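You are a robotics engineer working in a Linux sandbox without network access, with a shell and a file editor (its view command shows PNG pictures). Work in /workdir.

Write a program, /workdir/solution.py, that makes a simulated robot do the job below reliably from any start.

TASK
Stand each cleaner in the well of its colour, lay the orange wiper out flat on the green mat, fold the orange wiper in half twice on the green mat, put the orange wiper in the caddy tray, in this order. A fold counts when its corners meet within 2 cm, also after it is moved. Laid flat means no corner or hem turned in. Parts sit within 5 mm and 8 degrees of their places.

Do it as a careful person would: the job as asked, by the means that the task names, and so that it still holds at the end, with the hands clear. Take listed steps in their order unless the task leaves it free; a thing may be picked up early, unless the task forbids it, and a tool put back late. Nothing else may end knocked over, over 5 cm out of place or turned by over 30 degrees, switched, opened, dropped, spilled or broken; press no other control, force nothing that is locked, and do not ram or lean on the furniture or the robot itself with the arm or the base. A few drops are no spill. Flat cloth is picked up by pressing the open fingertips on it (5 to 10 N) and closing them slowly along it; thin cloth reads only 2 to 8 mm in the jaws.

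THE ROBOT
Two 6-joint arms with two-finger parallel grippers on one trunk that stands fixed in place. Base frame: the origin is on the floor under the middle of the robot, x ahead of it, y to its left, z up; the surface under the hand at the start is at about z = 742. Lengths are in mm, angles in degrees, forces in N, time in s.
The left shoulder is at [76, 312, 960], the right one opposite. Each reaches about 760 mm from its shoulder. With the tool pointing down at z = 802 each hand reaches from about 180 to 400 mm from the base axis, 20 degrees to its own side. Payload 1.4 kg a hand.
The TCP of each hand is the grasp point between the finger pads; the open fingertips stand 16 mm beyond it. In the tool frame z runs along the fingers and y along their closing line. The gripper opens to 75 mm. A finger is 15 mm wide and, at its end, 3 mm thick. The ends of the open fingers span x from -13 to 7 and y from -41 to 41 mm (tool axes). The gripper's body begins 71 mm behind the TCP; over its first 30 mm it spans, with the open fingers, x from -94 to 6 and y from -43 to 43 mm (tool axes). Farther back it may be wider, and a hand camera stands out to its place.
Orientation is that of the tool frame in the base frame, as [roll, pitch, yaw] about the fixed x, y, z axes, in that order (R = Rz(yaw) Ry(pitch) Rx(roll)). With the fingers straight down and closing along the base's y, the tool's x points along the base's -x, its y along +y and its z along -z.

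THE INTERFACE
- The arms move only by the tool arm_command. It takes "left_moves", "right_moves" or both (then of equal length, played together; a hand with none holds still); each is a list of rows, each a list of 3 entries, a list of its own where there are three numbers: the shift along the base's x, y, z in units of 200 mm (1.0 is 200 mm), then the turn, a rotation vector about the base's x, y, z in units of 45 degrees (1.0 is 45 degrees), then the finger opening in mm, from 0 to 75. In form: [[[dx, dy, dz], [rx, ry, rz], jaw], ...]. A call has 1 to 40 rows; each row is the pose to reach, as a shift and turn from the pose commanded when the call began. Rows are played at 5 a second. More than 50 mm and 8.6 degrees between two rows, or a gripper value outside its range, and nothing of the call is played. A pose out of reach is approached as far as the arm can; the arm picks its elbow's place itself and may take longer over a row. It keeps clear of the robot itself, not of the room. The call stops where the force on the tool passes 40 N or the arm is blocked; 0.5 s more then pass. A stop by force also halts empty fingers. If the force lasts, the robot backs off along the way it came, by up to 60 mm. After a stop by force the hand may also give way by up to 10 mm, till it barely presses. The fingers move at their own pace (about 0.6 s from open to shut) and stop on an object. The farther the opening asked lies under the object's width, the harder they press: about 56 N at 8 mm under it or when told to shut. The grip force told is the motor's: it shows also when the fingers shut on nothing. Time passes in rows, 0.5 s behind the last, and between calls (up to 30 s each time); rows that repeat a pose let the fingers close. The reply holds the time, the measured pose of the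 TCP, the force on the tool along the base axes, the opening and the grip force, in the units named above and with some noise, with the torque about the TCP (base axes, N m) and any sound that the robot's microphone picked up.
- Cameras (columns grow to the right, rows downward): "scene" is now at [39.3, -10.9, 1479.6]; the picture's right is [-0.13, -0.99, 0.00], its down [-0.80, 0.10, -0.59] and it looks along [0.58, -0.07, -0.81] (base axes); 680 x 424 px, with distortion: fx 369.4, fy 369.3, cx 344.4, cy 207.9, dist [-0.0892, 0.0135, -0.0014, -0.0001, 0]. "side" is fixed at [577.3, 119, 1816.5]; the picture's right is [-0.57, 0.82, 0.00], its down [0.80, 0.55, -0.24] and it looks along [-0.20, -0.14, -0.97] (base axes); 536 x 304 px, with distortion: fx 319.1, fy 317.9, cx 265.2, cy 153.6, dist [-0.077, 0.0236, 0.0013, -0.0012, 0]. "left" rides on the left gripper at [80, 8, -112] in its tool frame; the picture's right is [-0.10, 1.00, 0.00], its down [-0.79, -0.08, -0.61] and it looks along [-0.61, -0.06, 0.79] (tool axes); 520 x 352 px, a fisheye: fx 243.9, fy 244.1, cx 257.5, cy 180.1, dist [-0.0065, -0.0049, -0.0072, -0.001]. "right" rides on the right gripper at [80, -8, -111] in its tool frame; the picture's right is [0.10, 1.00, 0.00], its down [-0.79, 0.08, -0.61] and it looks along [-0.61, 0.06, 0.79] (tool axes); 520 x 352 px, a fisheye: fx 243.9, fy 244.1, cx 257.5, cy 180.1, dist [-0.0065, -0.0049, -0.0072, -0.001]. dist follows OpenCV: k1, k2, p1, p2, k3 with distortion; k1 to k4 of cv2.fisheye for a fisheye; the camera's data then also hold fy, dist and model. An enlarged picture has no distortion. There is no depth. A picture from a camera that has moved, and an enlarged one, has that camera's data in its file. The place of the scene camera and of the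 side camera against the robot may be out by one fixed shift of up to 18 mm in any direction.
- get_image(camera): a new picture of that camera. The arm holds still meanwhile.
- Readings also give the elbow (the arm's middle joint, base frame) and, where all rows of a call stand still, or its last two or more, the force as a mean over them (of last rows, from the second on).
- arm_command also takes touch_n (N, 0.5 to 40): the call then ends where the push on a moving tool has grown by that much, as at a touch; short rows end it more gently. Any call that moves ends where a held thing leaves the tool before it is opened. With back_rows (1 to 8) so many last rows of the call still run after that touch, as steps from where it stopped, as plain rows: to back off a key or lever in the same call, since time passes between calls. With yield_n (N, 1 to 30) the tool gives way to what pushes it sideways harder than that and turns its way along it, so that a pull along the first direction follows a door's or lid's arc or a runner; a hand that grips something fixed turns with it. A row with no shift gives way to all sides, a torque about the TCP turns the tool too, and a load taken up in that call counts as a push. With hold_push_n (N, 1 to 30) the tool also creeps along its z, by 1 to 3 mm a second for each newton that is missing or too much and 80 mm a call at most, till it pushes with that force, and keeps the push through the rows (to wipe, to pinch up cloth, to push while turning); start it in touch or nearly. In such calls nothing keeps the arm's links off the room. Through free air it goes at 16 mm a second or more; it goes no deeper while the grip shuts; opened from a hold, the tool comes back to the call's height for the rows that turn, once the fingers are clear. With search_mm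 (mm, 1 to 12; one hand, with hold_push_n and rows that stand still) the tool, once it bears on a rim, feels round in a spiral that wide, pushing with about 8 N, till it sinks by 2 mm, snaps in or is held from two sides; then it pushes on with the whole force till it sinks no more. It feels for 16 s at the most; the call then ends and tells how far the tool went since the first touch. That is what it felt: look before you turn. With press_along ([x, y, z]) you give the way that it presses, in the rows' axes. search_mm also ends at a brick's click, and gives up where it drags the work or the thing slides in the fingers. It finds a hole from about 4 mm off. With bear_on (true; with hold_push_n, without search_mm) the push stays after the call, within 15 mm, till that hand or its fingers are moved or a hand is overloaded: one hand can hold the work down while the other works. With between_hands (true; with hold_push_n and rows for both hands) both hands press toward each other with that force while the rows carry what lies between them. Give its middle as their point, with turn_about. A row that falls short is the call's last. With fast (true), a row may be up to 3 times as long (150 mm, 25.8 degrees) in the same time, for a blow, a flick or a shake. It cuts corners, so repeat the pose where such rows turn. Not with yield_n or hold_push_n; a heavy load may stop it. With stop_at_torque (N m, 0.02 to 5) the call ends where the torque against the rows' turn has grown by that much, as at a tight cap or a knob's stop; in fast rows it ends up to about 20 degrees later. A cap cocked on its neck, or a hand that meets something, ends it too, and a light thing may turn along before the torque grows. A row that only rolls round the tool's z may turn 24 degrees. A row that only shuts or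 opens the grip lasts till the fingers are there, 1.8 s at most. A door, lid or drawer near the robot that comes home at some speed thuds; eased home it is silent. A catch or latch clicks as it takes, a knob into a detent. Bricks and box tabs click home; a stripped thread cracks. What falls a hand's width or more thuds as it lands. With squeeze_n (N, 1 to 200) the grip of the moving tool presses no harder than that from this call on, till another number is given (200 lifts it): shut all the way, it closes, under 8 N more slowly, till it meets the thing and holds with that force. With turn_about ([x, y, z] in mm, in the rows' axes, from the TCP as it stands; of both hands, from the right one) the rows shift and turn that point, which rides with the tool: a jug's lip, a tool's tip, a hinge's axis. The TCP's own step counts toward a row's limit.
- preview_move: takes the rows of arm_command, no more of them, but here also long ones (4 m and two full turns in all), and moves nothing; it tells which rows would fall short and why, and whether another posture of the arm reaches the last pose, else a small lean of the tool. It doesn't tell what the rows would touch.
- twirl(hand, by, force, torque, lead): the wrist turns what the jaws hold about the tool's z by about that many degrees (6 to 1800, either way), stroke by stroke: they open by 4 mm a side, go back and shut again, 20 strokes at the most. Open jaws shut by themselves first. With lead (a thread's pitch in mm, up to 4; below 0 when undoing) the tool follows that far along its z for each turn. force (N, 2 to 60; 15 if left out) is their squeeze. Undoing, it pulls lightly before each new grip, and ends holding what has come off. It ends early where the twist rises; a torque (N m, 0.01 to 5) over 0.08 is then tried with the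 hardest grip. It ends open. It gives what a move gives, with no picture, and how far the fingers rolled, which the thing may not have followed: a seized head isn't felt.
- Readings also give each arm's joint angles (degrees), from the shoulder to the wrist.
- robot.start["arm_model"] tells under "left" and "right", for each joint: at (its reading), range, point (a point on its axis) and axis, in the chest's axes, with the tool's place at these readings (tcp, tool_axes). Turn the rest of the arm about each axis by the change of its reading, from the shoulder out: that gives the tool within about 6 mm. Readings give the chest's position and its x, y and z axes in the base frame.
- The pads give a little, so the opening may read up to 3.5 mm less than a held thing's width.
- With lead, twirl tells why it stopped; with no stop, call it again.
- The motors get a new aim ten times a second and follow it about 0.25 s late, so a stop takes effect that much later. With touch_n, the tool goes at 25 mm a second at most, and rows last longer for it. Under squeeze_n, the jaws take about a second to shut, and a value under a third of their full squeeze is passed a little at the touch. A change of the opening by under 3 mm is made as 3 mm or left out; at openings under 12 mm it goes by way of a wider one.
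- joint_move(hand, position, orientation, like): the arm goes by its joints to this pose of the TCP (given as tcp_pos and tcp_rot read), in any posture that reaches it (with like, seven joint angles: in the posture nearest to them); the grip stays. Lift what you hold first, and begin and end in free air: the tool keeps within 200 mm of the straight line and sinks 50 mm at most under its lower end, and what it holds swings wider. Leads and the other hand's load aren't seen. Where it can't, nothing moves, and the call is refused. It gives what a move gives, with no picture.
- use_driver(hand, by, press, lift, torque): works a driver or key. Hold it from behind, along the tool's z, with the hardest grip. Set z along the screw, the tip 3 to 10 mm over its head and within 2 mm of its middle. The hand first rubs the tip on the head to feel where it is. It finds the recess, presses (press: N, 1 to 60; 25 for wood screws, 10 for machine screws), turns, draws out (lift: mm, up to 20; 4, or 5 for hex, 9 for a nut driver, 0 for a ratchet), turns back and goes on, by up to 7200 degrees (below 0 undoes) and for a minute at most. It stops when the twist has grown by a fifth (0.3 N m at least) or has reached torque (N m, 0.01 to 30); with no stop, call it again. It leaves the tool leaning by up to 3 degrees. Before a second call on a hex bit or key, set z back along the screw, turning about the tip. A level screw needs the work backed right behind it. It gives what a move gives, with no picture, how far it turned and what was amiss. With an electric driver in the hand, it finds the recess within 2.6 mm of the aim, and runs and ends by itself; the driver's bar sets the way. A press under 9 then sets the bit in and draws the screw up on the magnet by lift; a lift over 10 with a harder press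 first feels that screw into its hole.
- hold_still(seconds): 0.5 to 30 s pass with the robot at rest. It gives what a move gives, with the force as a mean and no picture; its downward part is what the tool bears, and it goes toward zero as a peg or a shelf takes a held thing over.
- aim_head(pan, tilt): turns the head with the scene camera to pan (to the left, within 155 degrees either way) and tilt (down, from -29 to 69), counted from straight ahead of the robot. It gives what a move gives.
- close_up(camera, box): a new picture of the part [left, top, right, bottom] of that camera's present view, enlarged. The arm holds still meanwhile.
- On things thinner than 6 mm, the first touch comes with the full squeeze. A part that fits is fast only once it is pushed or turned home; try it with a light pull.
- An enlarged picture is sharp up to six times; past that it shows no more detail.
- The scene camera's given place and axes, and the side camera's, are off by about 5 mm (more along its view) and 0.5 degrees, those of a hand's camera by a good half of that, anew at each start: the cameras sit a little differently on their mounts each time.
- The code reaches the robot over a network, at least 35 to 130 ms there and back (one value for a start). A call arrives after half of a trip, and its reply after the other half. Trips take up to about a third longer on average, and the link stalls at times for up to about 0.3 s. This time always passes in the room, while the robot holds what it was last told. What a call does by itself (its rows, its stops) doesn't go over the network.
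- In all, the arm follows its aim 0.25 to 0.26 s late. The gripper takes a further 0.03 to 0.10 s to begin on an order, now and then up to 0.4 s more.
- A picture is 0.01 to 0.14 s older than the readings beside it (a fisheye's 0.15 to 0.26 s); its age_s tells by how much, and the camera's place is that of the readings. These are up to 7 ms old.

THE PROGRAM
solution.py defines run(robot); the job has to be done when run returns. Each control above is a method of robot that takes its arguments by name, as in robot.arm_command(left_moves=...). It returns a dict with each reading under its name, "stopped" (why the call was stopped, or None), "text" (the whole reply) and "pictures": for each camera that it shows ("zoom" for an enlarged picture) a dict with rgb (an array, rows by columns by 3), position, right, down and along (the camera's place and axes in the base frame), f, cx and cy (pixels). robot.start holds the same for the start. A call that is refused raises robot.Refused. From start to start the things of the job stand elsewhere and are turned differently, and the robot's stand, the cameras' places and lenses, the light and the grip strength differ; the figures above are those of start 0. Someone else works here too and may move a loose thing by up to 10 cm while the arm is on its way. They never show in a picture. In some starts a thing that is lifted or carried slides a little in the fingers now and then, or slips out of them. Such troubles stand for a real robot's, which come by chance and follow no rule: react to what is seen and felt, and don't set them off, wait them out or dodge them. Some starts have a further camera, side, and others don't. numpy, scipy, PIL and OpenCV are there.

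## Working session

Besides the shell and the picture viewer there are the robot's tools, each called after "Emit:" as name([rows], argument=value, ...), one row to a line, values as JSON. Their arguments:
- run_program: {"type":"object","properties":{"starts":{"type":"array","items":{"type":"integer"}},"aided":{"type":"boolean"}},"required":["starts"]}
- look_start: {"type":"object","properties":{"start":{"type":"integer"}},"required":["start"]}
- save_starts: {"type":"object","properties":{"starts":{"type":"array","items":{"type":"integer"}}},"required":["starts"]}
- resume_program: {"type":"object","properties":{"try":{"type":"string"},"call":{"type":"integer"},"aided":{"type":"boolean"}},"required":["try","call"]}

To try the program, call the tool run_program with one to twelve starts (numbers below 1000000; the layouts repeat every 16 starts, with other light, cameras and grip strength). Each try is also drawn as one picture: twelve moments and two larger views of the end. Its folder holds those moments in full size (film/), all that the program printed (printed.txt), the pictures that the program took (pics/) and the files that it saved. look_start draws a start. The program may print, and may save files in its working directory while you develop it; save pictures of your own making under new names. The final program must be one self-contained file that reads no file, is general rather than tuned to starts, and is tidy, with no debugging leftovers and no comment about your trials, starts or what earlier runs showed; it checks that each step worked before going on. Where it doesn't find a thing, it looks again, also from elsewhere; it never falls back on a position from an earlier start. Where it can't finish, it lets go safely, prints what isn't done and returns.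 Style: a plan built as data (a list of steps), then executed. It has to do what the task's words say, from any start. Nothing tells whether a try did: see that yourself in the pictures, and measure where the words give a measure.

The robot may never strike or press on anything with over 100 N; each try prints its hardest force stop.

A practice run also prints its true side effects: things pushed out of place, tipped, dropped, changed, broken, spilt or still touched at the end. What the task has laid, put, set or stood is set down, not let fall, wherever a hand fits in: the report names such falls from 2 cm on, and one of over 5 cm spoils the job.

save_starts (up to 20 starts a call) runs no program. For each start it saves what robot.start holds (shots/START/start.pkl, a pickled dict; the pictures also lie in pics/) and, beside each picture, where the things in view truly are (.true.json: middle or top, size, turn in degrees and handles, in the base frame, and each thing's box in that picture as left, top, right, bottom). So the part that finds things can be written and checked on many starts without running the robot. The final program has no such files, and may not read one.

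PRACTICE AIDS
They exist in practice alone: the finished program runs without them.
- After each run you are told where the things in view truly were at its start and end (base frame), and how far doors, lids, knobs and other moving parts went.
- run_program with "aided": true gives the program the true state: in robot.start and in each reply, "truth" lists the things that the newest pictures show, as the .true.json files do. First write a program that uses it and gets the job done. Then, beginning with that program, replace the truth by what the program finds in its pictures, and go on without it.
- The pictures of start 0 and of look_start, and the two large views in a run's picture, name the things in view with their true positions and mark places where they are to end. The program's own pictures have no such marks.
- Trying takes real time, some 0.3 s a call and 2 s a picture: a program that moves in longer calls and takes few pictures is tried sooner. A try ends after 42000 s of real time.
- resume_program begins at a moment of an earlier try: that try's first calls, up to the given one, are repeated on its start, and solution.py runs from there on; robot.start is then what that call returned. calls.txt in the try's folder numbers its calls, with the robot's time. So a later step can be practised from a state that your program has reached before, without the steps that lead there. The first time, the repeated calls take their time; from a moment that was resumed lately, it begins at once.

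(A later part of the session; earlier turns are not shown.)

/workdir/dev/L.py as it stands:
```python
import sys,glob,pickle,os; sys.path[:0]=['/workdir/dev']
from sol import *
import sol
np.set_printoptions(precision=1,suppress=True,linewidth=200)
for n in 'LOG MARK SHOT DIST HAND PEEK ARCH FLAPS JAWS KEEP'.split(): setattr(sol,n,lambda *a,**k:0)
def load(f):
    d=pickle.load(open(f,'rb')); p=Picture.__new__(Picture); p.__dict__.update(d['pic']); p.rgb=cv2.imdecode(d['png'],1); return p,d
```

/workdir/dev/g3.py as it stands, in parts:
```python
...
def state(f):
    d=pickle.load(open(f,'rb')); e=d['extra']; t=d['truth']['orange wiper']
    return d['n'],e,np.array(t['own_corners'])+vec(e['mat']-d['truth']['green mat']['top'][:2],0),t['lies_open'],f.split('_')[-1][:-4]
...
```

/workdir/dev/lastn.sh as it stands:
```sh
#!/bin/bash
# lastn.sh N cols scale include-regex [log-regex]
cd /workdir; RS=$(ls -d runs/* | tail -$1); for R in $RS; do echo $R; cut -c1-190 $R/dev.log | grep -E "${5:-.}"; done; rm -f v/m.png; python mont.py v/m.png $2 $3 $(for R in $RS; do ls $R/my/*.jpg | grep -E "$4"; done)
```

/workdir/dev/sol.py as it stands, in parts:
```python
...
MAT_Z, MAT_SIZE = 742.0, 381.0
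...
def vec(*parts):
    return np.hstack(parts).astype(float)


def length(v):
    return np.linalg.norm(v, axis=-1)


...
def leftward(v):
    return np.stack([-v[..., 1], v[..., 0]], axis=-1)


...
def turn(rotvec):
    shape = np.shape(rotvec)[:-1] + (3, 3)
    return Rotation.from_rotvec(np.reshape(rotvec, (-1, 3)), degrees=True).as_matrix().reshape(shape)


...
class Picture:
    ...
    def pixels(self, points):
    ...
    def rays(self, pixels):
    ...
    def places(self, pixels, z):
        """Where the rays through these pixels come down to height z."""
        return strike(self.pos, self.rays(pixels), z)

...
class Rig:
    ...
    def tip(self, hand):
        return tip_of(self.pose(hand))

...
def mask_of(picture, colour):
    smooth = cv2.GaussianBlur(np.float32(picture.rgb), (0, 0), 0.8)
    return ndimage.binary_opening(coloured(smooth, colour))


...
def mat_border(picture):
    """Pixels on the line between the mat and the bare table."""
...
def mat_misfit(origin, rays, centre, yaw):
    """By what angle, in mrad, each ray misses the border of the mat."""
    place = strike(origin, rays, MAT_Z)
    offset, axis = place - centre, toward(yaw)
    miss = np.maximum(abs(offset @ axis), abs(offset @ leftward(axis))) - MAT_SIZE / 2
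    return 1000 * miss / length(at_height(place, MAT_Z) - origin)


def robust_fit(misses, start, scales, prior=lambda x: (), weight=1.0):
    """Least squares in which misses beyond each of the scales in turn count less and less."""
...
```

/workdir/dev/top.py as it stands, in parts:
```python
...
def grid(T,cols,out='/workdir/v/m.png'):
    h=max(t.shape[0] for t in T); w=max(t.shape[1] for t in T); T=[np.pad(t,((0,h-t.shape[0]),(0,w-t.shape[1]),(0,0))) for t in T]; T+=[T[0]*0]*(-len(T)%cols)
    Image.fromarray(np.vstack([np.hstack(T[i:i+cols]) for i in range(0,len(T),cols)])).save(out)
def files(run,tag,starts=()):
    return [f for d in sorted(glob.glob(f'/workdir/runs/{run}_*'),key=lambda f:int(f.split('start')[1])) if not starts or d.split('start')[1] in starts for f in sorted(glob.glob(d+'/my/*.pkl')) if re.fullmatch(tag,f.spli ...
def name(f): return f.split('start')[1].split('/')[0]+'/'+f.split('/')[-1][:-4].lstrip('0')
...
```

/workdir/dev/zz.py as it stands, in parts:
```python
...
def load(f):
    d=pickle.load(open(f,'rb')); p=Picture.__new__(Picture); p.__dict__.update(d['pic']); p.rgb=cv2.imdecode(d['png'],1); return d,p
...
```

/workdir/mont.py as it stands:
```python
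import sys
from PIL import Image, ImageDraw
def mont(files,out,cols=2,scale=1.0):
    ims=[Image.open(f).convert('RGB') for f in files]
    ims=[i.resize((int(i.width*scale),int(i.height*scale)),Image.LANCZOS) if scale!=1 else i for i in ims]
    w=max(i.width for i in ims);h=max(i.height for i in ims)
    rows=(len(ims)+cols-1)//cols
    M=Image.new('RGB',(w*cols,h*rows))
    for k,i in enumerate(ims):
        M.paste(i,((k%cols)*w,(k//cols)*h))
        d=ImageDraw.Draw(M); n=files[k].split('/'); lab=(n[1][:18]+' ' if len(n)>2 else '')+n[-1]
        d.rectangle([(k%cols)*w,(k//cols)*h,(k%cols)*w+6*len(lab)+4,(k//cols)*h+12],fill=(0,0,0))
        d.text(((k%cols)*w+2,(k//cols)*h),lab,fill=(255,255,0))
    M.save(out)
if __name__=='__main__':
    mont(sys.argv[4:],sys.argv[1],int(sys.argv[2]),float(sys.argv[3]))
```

```bash
cd /workdir; dev/lastn.sh 1 5 0.55 '_r(low|open|pushed|shut|back|forth|gone)' '==|REGRIP|NIP|TROUB|CRASH|Error'
```

```text
runs/097_start159
[1 t152] == lay 0.953 C [[248, 37, 746], [247, -240, 743], [533, -249, 763], [537, 32, 756]] d [277, 286, 281, 289, 404, 397] top 763.0 open 0.93
[8 t169] NIP [2.1, 1.8]
[22 t193] REGRIP 0.0
[28 t205] == lay 0.967 C [[536, 24, 743], [520, -258, 753], [233, -268, 743], [241, 25, 743]] d [282, 287, 293, 295, 420, 397] top 753.0 open 0.98
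[35 t222] NIP [2.4, 2.1]
[47 t250] REGRIP 1.8
[58 t268] == lay 0.990 C [[236, 46, 743], [235, -247, 743], [529, -253, 743], [524, 36, 759]] d [293, 294, 289, 288, 418, 404] top 759.0 open 1.0
[66 t285] NIP [2.1, 2.4]
[78 t312] REGRIP 1.8
[89 t330] == after 0.988 C [[527, 35, 743], [523, -254, 745], [236, -265, 746], [232, 30, 743]] d [289, 287, 295, 295, 417, 406] top 753.0 open 0.99
```

View /workdir/v/m.png

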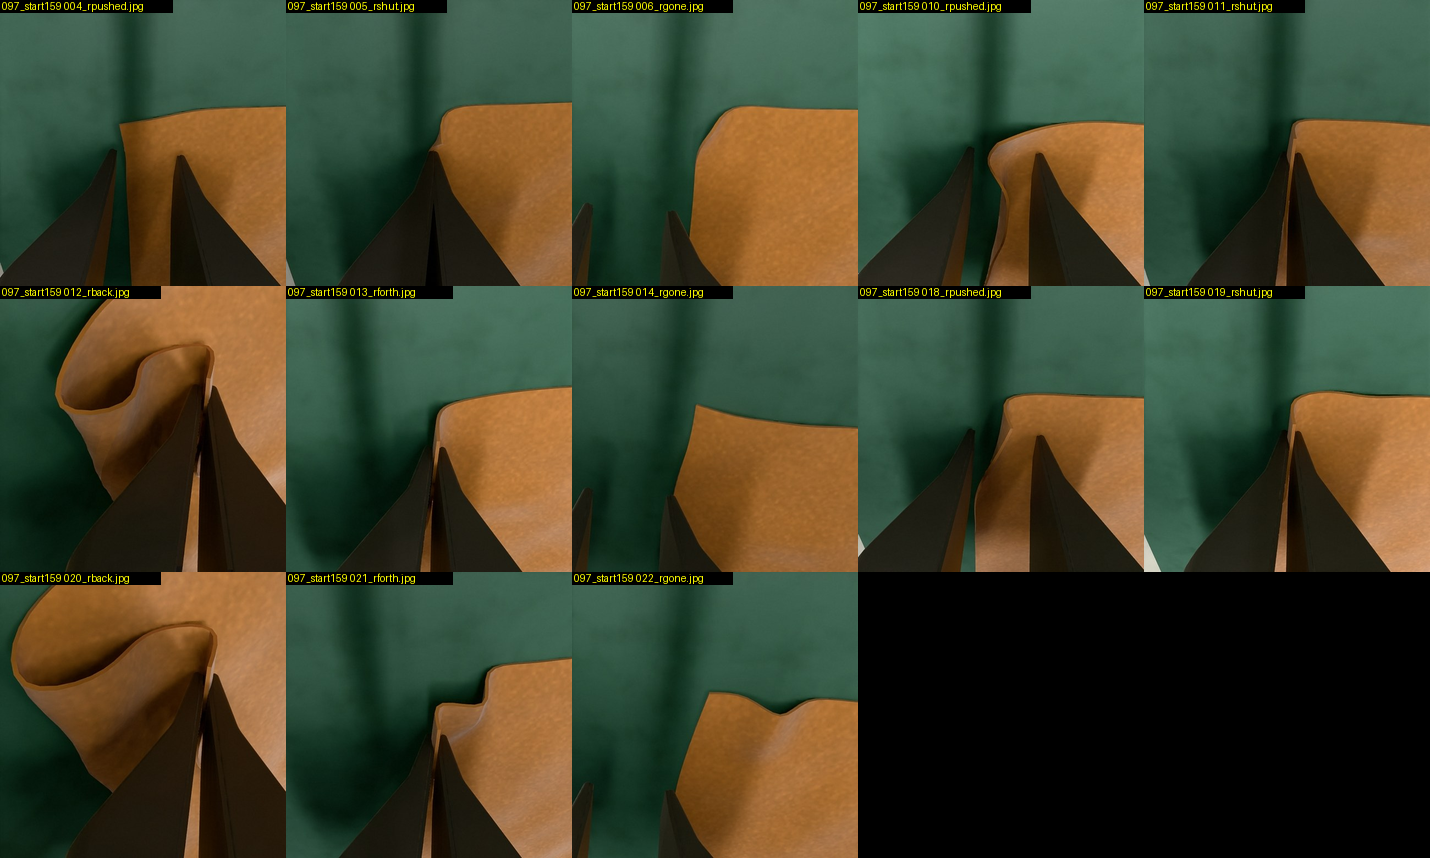

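```bash
cd /workdir/dev; python fold1.py 094 081| cut -c1-250; head -20 over.py
```

```text
094/148 ldx-4 rdx-4 l[-113, 139] r[-120, 142] ldx+2 rdx+2 l[-107, 118] r[-112, 120] (-4, 1, 0) (7, 8, 7) 0.458 [137.8 295.4 136.8 291.8] [ 1.9 16.1  5.2  5.8]
094/150 rdx-4 ldx+1 l[-130, 124] r[-118, 134] rdx+2 ldx+2 l[-99, 111] r[-102, 129] rdx+1 r[-109, 111] (-2, -6, 1) (-16, -8, 9) 0.478 [133.  294.5 150.1 306.1] [8.  3.6 4.7 7.4]
094/151 ldx-1 rdx+5 l[-119, 120] r[-128, 119] rdx+2 r[-114, 119] (10, -3, 2) (-11, 3, 2) 0.499 [147.5 295.4 150.8 296.8] [5.7 3.7 4.3 6.7]
094/152 rdx+1 ldx-1 l[-114, 137] r[-117, 134] rdx+1 ldx+1 l[-114, 118] r[-103, 105] (-3, -1, 0) (-3, -5, 6) 0.478 [146.5 285.5 146.4 299.1] [ 7.1 25.2  1.3  5.3]
094/153 rdx-1 ldx+2 l[-111, 124] r[-115, 134] rdx+0 r[-114, 117] (-2, 1, 2) (9, 7, 12) 0.496 [149.4 295.7 147.9 296.6] [ 2.6 20.6  2.   4.9]
094/156 ldx+4 rdx+3 l[-134, 120] r[-126, 119] ldx+1 rdx-1 l[-110, 121] r[-117, 120] (-1, 26, 10) (-19, 20, 0) 0.490 [158.8 291.1 128.6 309.6] [20.9  8.   1.1 11.2]
094/157 rdx+1 ldx+1 l[-124, 134] r[-133, 135] (17, -2, 2) (3, 7, 10) 0.505 [146.4 295.5 152.6 291.3] [ 4.2  2.3  1.3 10. ]
094/158 ldx+1 rdx+6 l[-117, 135] r[-130, 120] ldx+1 rdx-6 l[-105, 93] r[-98, 117] ldx+15 rdx-2 l[-102, 97] r[-99, 112] (56, 34, 0) (4, 22, 5) 0.487 [127.2 287.  165.9 316.9] [ 8.5  4.5  0.5 28.1]
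094/159 rdx-0 ldx+1 l[-113, 119] r[-117, 128] (2, -16, 3) (16, -13, 0) 0.512 [159.  298.  141.5 309.3] [15.9  4.9  4.1  6.7]
094/159 ldx-0 rdx-3 l[-121, 141] r[-119, 144] ldx-0 rdx+2 l[-103, 132] r[-119, 107] ldx-2 rdx+2 l[-105, 122] r[-112, 105] (13, 10, 5) (-12, 13, 0) 0.476 [133.8 290.3 149.5 306.3] [11.8  3.8  8.  10.7]
081/123 ldx+4 rdx+2 l[-143, 122] r[-136, 130] (-36, -22, 0) (4, -20, 0) 0.528 [152.1 291.  157.5 318.5] [10.6  2.   0.7 24.8]
081/123 ldx+3 rdx+1 l[-145, 124] r[-136, 132] (-34, -18, 0) (3, -18, 1) 0.518 [151.2 286.8 156.1 316.9] [ 9.9  1.3  1.  23.5]
081/124 rdx+1 ldx-1 l[-130, 137] r[-131, 133] (1, -3, 2) (-1, -4, 1) 0.496 [149.  289.9 146.7 299.9] [7.6 1.3 0.8 6.2]
081/125 ldx-1 rdx+3 l[-130, 135] r[-133, 129] (-10, 4, 1) (-3, 6, 1) 0.505 [148.1 296.5 148.7 298.1] [2.7 1.5 1.  2.7]
081/127 rdx+4 ldx+4 l[-129, 140] r[-134, 132] (0, -6, 1) (1, -5, 3) 0.501 [150.3 289.5 148.  302.6] [7.9 0.7 0.8 9. ]
081/129 ldx+2 rdx+2 l[-128, 139] r[-133, 130] (-5, -1, -1) (-1, -2, 1) 0.513 [149.8 294.9 151.  302.2] [5.6 1.9 0.  5.5]
081/130 ldx+3 rdx-1 l[-125, 142] r[-135, 128] (-23, -6, 2) (-9, -3, -3) 0.507 [150.6 290.3 148.5 306.4] [7.5 0.5 0.8 9.6]
081/131 ldx-3 rdx+2 l[-129, 143] r[-128, 133] (-4, -8, -3) (-2, -10, -4) 0.512 [149.  294.3 151.6 306.2] [ 6.1  0.6  0.3 10.3]
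from top import *
import sol as S
T=[]
for run in sys.argv[1:]:
  for f in files(run,'over'):
    p,d=load(f); e=d['extra']; place,u=e['place'],e['inward']; v=leftward(u)*np.sign(leftward(u)[0])
    a,b=np.meshgrid(np.arange(-175,175,1.),np.arange(110,-40,-1.)); G=at_height(place[:2]+a[...,None]*v+b[...,None]*u,745.)
    im=np.ascontiguousarray(np.uint8(sample(p.rgb,p.pixels(G))))
    for x in (-125,125): cv2.line(im,(175+x,0),(175+x,150),(0,255,255))
    cv2.putText(im,name(f)[:-5]+(' L' if u[1]<0 else ' R'),(2,146),0,.4,(255,255,0)); T.append(im)
grid(T,6)
```

```bash
cd /workdir/dev; cat > over2.py <<'EOF'
"""over2.py RUN cols [starts]: first pinch of each hand, raw crop about the fingertips"""
from top import *
T=[]
for f in files(sys.argv[1],'over',sys.argv[3:]):
    p,d=load(f); e=d['extra']; place,u=e['place'],e['inward']; k=(f.split('/my')[0],u[1]<0)
    if d['n']-globals().setdefault('S',{}).get(k,-99)>40:
        c=np.int32(p.pixels(place)); im=cv2.resize(p.rgb[max(c[1]-25,0):c[1]+75,c[0]-60:c[0]+60],None,fx=2,fy=2,interpolation=cv2.INTER_CUBIC); im=np.ascontiguousarray(np.uint8(np.clip(im*1.3,0,255)))
        cv2.putText(im,name(f)[:-5]+(' L' if u[1]<0 else ' R'),(2,12),0,.4,(255,255,0)); T.append(im)
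    S[k]=d['n']
grid(T,int(sys.argv[2]))
EOF
python over2.py 084 6
```

```text
(no output)
```

View /workdir/v/m.png

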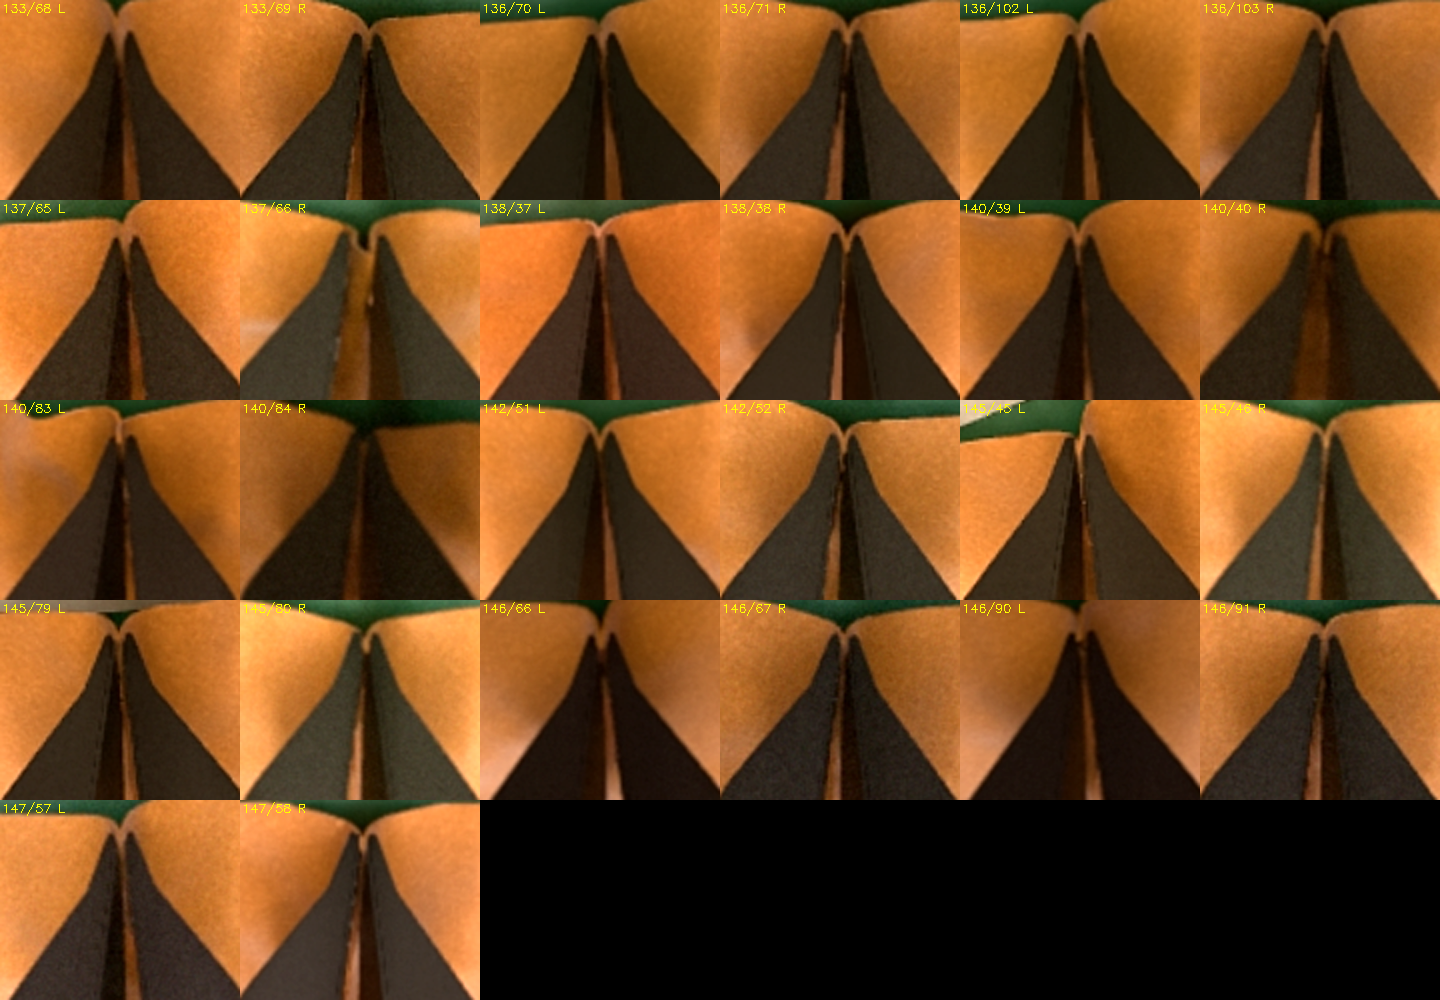

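```bash
cd /workdir/dev; cat L.py | head -20; cat > over3.py <<'EOF'
from top import *
for run in sys.argv[1:]:
  S={}
  for f in files(run,'over'):
    p,d=load(f); e=d['extra']; place,u=e['place'],e['inward']; k=(f.split('/my')[0],u[1]<0)
    first=d['n']-S.get(k,-99)>40; S[k]=d['n']
    if not first: continue
    st=pickle.load(open(k[0]+'/state.pkl','rb')); mat,yaw=st['mat'],st['yaw']
    b=mat_border(p); rays=p.rays(b); pl=p.places(b,MAT_Z)-mat
    def misses(x):
        R=turn(x[3:]); return mat_misfit(place+x[:3]+R@(p.pos-place),rays@R.T,mat,yaw)
    if len(b)<20: print(name(f),'few'); continue
    x=robust_fit(misses,np.zeros(6),(30,8,3),lambda x:vec(x[:3]/6,x[3:]/2),weight=1/12)
    good=abs(misses(x))<6
    R=turn(x[3:]); v=leftward(u)*np.sign(leftward(u)[0]); cloth=np.argwhere(ndimage.binary_opening(mask_of(p,'orange'),iterations=3))[:,::-1]
    def oh(tip):
        q=p.places(cloth,MAT_Z+3)-tip[:2]; s=np.sort(q[(abs(q@leftward(v))<45)&(length(q)<172)]@v); return s[[4,-5]].round().astype(int)
    a=oh(place); p.pos,p.rot=place+x[:3]+R@(p.pos-place),R@p.rot
    print(run,name(f)[:-5],'LR'[int(u[1]>0)],'n',[(good&m).sum().item() for m in (pl[:,0]<-180,pl[:,0]>180,abs(pl[:,1])>180)],x.round(1).tolist(),a,oh(place+x[:3]))
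EOF
python over3.py 081 084 | sort -s -k3,3
```

```text
import sys,glob,pickle,os; sys.path[:0]=['/workdir/dev']
from sol import *
import sol
np.set_printoptions(precision=1,suppress=True,linewidth=200)
for n in 'LOG MARK SHOT DIST HAND PEEK ARCH FLAPS JAWS KEEP'.split(): setattr(sol,n,lambda *a,**k:0)
def load(f):
    d=pickle.load(open(f,'rb')); p=Picture.__new__(Picture); p.__dict__.update(d['pic']); p.rgb=cv2.imdecode(d['png'],1); return p,d
081 123/18 L n [203, 279, 452] [2.7, -2.7, -1.7, 0.0, 0.4, -0.6] [-143  122] [-144  120]
081 123/36 L n [204, 261, 468] [3.2, -3.5, -1.4, 0.2, 0.4, -0.7] [-145  124] [-146  121]
081 124/19 L n [224, 272, 376] [1.0, -2.2, -0.9, 0.1, 0.3, -0.6] [-129  137] [-130  135]
081 125/12 L n [158, 0, 58] [0.7, -0.1, -0.9, -0.5, -0.2, 0.4] [-130  135] [-129  135]
081 127/23 L n [152, 217, 457] [-2.0, -2.8, -2.3, -0.1, 0.9, -0.4] [-129  140] [-129  135]
081 129/14 L n [154, 179, 429] [-1.0, 1.4, -2.3, -0.4, -0.1, 0.1] [-128  139] [-126  137]
081 130/36 L n [0, 186, 276] [-1.0, -2.8, -2.4, -0.2, 0.7, -0.4] [-125  142] [-124  138]
081 131/10 L n [188, 188, 418] [1.6, 2.6, -3.0, -0.4, -0.0, 0.5] [-129  143] [-127  140]
084 133/68 L n [162, 197, 452] [-1.0, -5.3, -0.4, 0.5, 0.4, 0.0] [-131  134] [-131  132]
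084 136/70 L n [223, 272, 477] [-1.8, -2.7, -0.3, 0.3, 0.1, -0.3] [-133  135] [-133  135]
084 136/102 L n [222, 265, 476] [-1.1, -2.4, 0.0, 0.3, 0.1, -0.2] [-131  132] [-132  132]
084 137/65 L n [154, 209, 456] [0.6, -2.0, -1.1, 0.1, 0.1, -0.1] [-138  123] [-137  122]
084 138/37 L n [182, 234, 440] [1.9, 0.6, -1.8, -0.4, 0.2, -0.2] [-138  137] [-137  135]
084 140/39 L n [204, 264, 468] [1.4, -1.0, -1.9, 0.3, 0.5, -0.5] [-132  135] [-132  132]
084 140/83 L n [197, 282, 453] [1.7, -1.5, -0.7, 0.2, 0.6, -0.5] [-111  137] [-112  135]
084 142/51 L n [214, 231, 470] [-0.7, 1.0, -0.9, -0.2, 0.5, 0.0] [-128  140] [-129  138]
084 145/45 L n [0, 239, 320] [0.3, -0.5, -3.4, 0.2, 0.1, 0.2] [-148  130] [-144  127]
084 145/79 L n [138, 0, 46] [0.3, -0.9, 0.0, -0.1, -0.1, 0.2] [-137  136] [-137  137]
084 146/66 L n [126, 164, 441] [-1.8, -2.7, -2.6, -0.4, 1.6, -0.2] [-122  142] [-124  135]
084 146/90 L n [0, 176, 243] [-0.6, -2.3, -2.2, -0.4, 1.4, -0.0] [-123  126] [-125  121]
084 147/57 L n [209, 200, 456] [3.6, -1.0, -0.2, -0.0, -0.5, -0.0] [-140  132] [-138  133]
081 123/19 R n [195, 179, 456] [-0.1, 0.2, -0.2, -0.1, 0.2, -0.0] [-130  136] [-130  136]
081 123/37 R n [185, 180, 442] [1.3, -0.2, 0.0, -0.1, 0.4, -0.0] [-132  136] [-133  135]
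081 124/20 R n [168, 0, 67] [-0.4, -0.4, -0.1, -0.2, 0.0, 0.2] [-133  131] [-133  131]
081 125/13 R n [224, 238, 330] [0.2, -2.3, 0.3, 0.0, 0.4, -0.1] [-129  133] [-130  133]
081 127/24 R n [209, 243, 472] [1.2, -0.6, 0.9, 0.1, 0.2, 0.3] [-132  135] [-134  135]
081 129/15 R n [221, 251, 458] [3.5, -0.5, 0.2, -0.1, 0.1, 0.1] [-130  133] [-130  133]
081 130/37 R n [265, 232, 472] [1.7, -1.1, -1.1, 0.3, 0.6, 0.0] [-128  135] [-128  133]
081 131/11 R n [221, 242, 470] [1.3, 0.7, -1.0, -0.4, 0.2, -0.3] [-133  128] [-132  127]
084 133/69 R n [210, 233, 313] [-0.0, 1.1, -1.1, -0.3, -0.3, 0.3] [-128  135] [-126  134]
084 136/71 R n [176, 205, 447] [-0.4, 0.9, -1.9, -0.4, 0.2, -0.0] [-133  135] [-132  133]
084 136/103 R n [169, 210, 447] [-0.9, 1.5, -0.9, -0.4, 0.2, 0.1] [-134  134] [-134  133]
084 137/66 R n [208, 229, 464] [-1.5, -1.3, -0.4, -0.1, 0.1, 0.2] [-121  133] [-121  133]
084 138/38 R n [209, 248, 481] [0.2, 0.4, -1.1, -0.4, 0.1, 0.1] [-129  131] [-129  130]
084 140/40 R n [181, 203, 430] [-1.8, -0.6, 0.1, -0.3, -0.2, 0.2] [-120  135] [-120  136]
084 140/84 R n [185, 0, 218] [-1.1, -0.0, 0.9, -0.4, 0.2, 0.3] [-130  128] [-132  129]
084 142/52 R n [160, 223, 449] [2.4, -0.2, 0.5, -0.1, 0.4, -0.1] [-136  134] [-138  133]
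084 145/46 R n [253, 233, 419] [4.3, -1.3, -0.1, 0.0, 0.4, -0.2] [-133  131] [-134  130]
084 145/80 R n [238, 270, 303] [4.2, -0.8, 0.4, 0.0, 0.4, -0.2] [-130  135] [-132  134]
084 146/67 R n [244, 237, 467] [3.1, -1.1, 0.4, 0.3, 0.7, -0.2] [-127  125] [-129  123]
084 146/91 R n [238, 242, 467] [3.3, -0.9, 0.0, 0.3, 0.8, -0.3] [-126  134] [-128  132]
084 147/58 R n [203, 252, 453] [1.7, -0.5, -0.3, -0.1, 0.5, -0.3] [-130  132] [-131  131]
```

```bash
cd /workdir; python mont.py v/m.png 4 0.56 $(ls runs/094_start{148,151,153,157,159,152}/my/*_{swung,quarter_zoom3}.jpg 2>/dev/null | sort)
```

```text
(no output)
```

View /workdir/v/m.png

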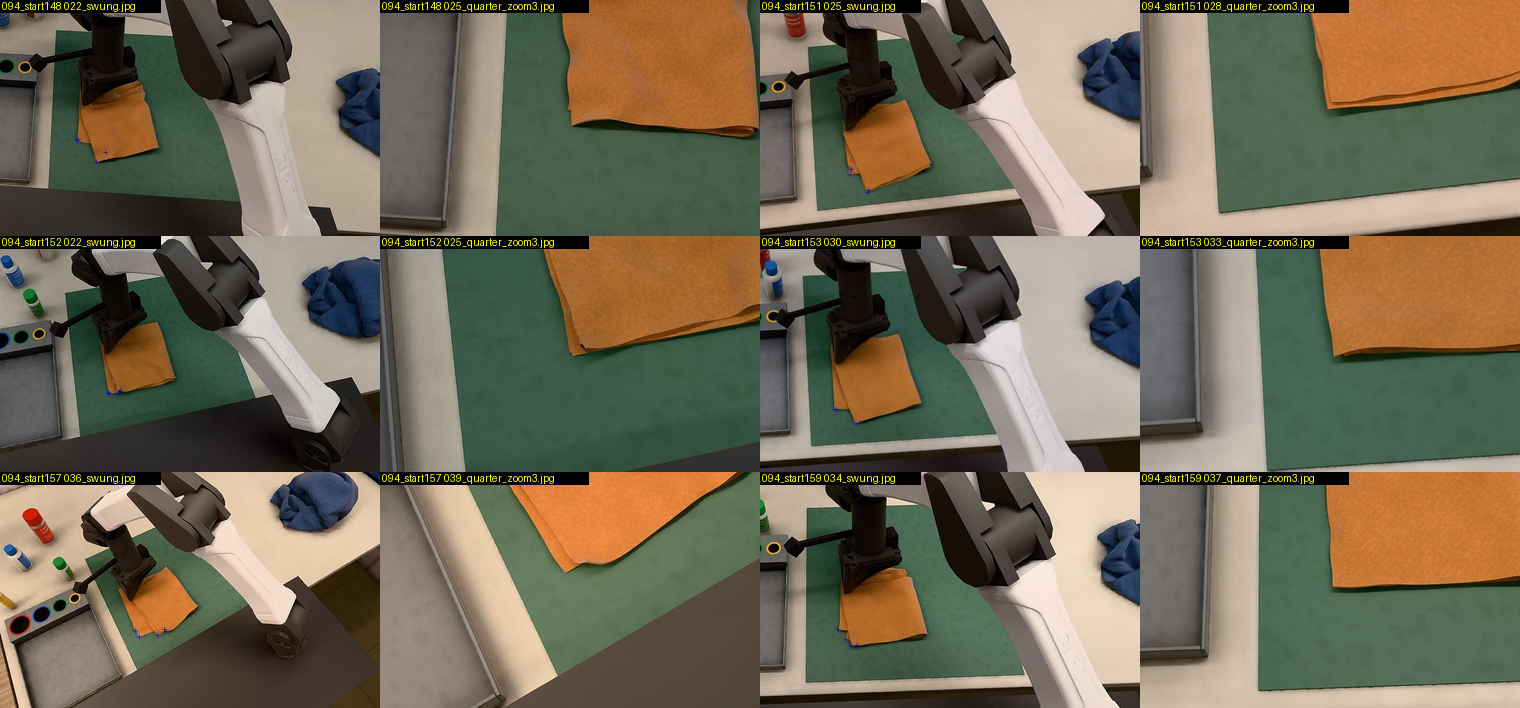

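```bash
cd /workdir; ls; wc -l src/*.py; cat build.sh; tail -30 dev/devtools.py
```

```text
build.sh
dev
mont.py
old
pics
runs
shots
solution.py
src
start0
v
  306 src/10_geometry.py
  194 src/20_rig.py
   76 src/30_vision.py
  194 src/40_bench.py
  417 src/50_cleaners.py
  224 src/60_cloth.py
  235 src/70_spread.py
  165 src/80_fold.py
   50 src/90_plan.py
 1861 total
#!/bin/bash
# ./build.sh [extra files appended]  -> solution.py ; also dev/sol.py (sources only, importable)
cd /workdir; cat src/*.py > dev/sol.py; cat src/*.py "$@" > solution.py; python3 -c "import ast;ast.parse(open('solution.py').read())"
def ZOOM(w, tag, hand, place): SHOT(w.rig.look_at(hand, [at_height(place + 55 * toward(a), z) for a in range(0, 360, 90) for z in (742, 765)]), tag, extra=dict(place=place, mat=w.bench.mat)); DIST(tag, w.bench)
CFG.update(mouth=26, side=16, lifts=2)
CFG.update(side=5, roll=8, push=24, more=14, lift=14)
CFG.update(side=9, roll=10, push=24, gap=5, opening=24, off=16)
CFG.update(side=7, roll=5.5, push=16, gap=5, opening=42, off=16)
CFG.update(side=7, roll=8.5, push=17, gap=5, opening=31, off=14)
CFG.update(side=7, roll=7.5, push=19, gap=5, opening=31, off=14, rub=8, rows=[[(10, 5, 30), (12, 8, 30), (13, 9, 24)], [(13, 9, 17), (13, 10, 11), (13, 10, 6), (13, 10, 0), (13, 10, 0)]])
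CFG.update(side=2, back=22, twist=55, roll=10, push=24, gap=5, opening=24, off=14, rub=4, rows=[[(6, 5, 30), (7, 10, 30), (9, 11, 24)], [(10, 11, 17), (10, 12, 11), (10, 12, 6), (10, 12, 0), (10, 12, 0)]])
CFG.update(side=6, back=19, rub=5, rows=[[(6, 5, 30), (7, 10, 30), (9, 11, 24), (10, 11, 18), (10, 12, 13), (10, 12, 8), (10, 12, 0), (10, 12, 0)]])
CFG.update(under=11, troll=15, crows=[[(12, 3, 30), (13, 4, 24), (13, 5, 18), (13, 6, 13), (13, 7, 0), (13, 7, 0)]])
CFG.update(twist=45, side=7, back=19, rub=5, rows=[[(5, 5, 30), (6, 10, 30), (7, 11, 24), (8, 11, 18), (8, 12, 13), (8, 12, 0), (8, 12, 0), (8, 12, 0)]])
CFG.update(long=4)
CFG.update(limit=750)
CFG.update(a=5, b=52, s=14, shut=8)
CFG.update(A=15, s=16)
CFG.update(A=20, s=10, uroll=45, ud=11, out=[(12, 22, 45), (35, 38, 45), (70, 22, 45)])
CFG.update(rise=(2, 3, 4, 6, 8, 9, 9, 9, 9))
CFG.update(along=(20, 46, 58)[START % 3], wide=60, long=9)
CFG.update(along=22, wide=50, ahead=18, low=8, back=[(0, 28), (-30, 48), (-60, 44), (-88, 12)], forth=[(-70, 32), (-45, 46), (-15, 40), (8, 18)])
def SIDEON(w, tag):
    if not _DEV.get('sideon'): return
    for h in HANDS:
        t = w.rig.tip(h); SHOT(w.rig.look_at(OTHER[h], [[t[0] + dx, t[1], z] for dx in (-60, 60) for z in (735, 790)]), h[0] + tag)
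    LOG(tag, [(w.rig.tip(h).round().tolist(), w.rig.width(h), (min(TC(w.bench), key=lambda c: length(c - w.rig.tip(h))) - at_height(w.rig.tip(h), 743)).round().tolist()) for h in HANDS])
def SIDEON(w, tag):
    if not _DEV.get('sideon'): return
    for h in HANDS[1:]:
        t = w.rig.tip(h); SHOT(w.rig.look_at(h, [[t[0] + dx - 25 * (tag == 'gone') + 20 * (tag == 'back'), t[1] + 12 * SIDE[h], z] for dx in (-48, 48) for z in (742, 765)]), h[0] + tag)
    LOG(tag, [(w.rig.tip(h).round().tolist(), w.rig.width(h), (min(TC(w.bench), key=lambda c: length(c - w.rig.tip(h))) - at_height(w.rig.tip(h), 743)).round().tolist()) for h in HANDS])
CFG.update(slant=18, back=[(16, 28), (46, 48, 10), (76, 42, 22), (100, 8, 32)], forth=[(84, 32, 20), (60, 44, 10), (30, 38, 8), (6, 18, 8)])
```

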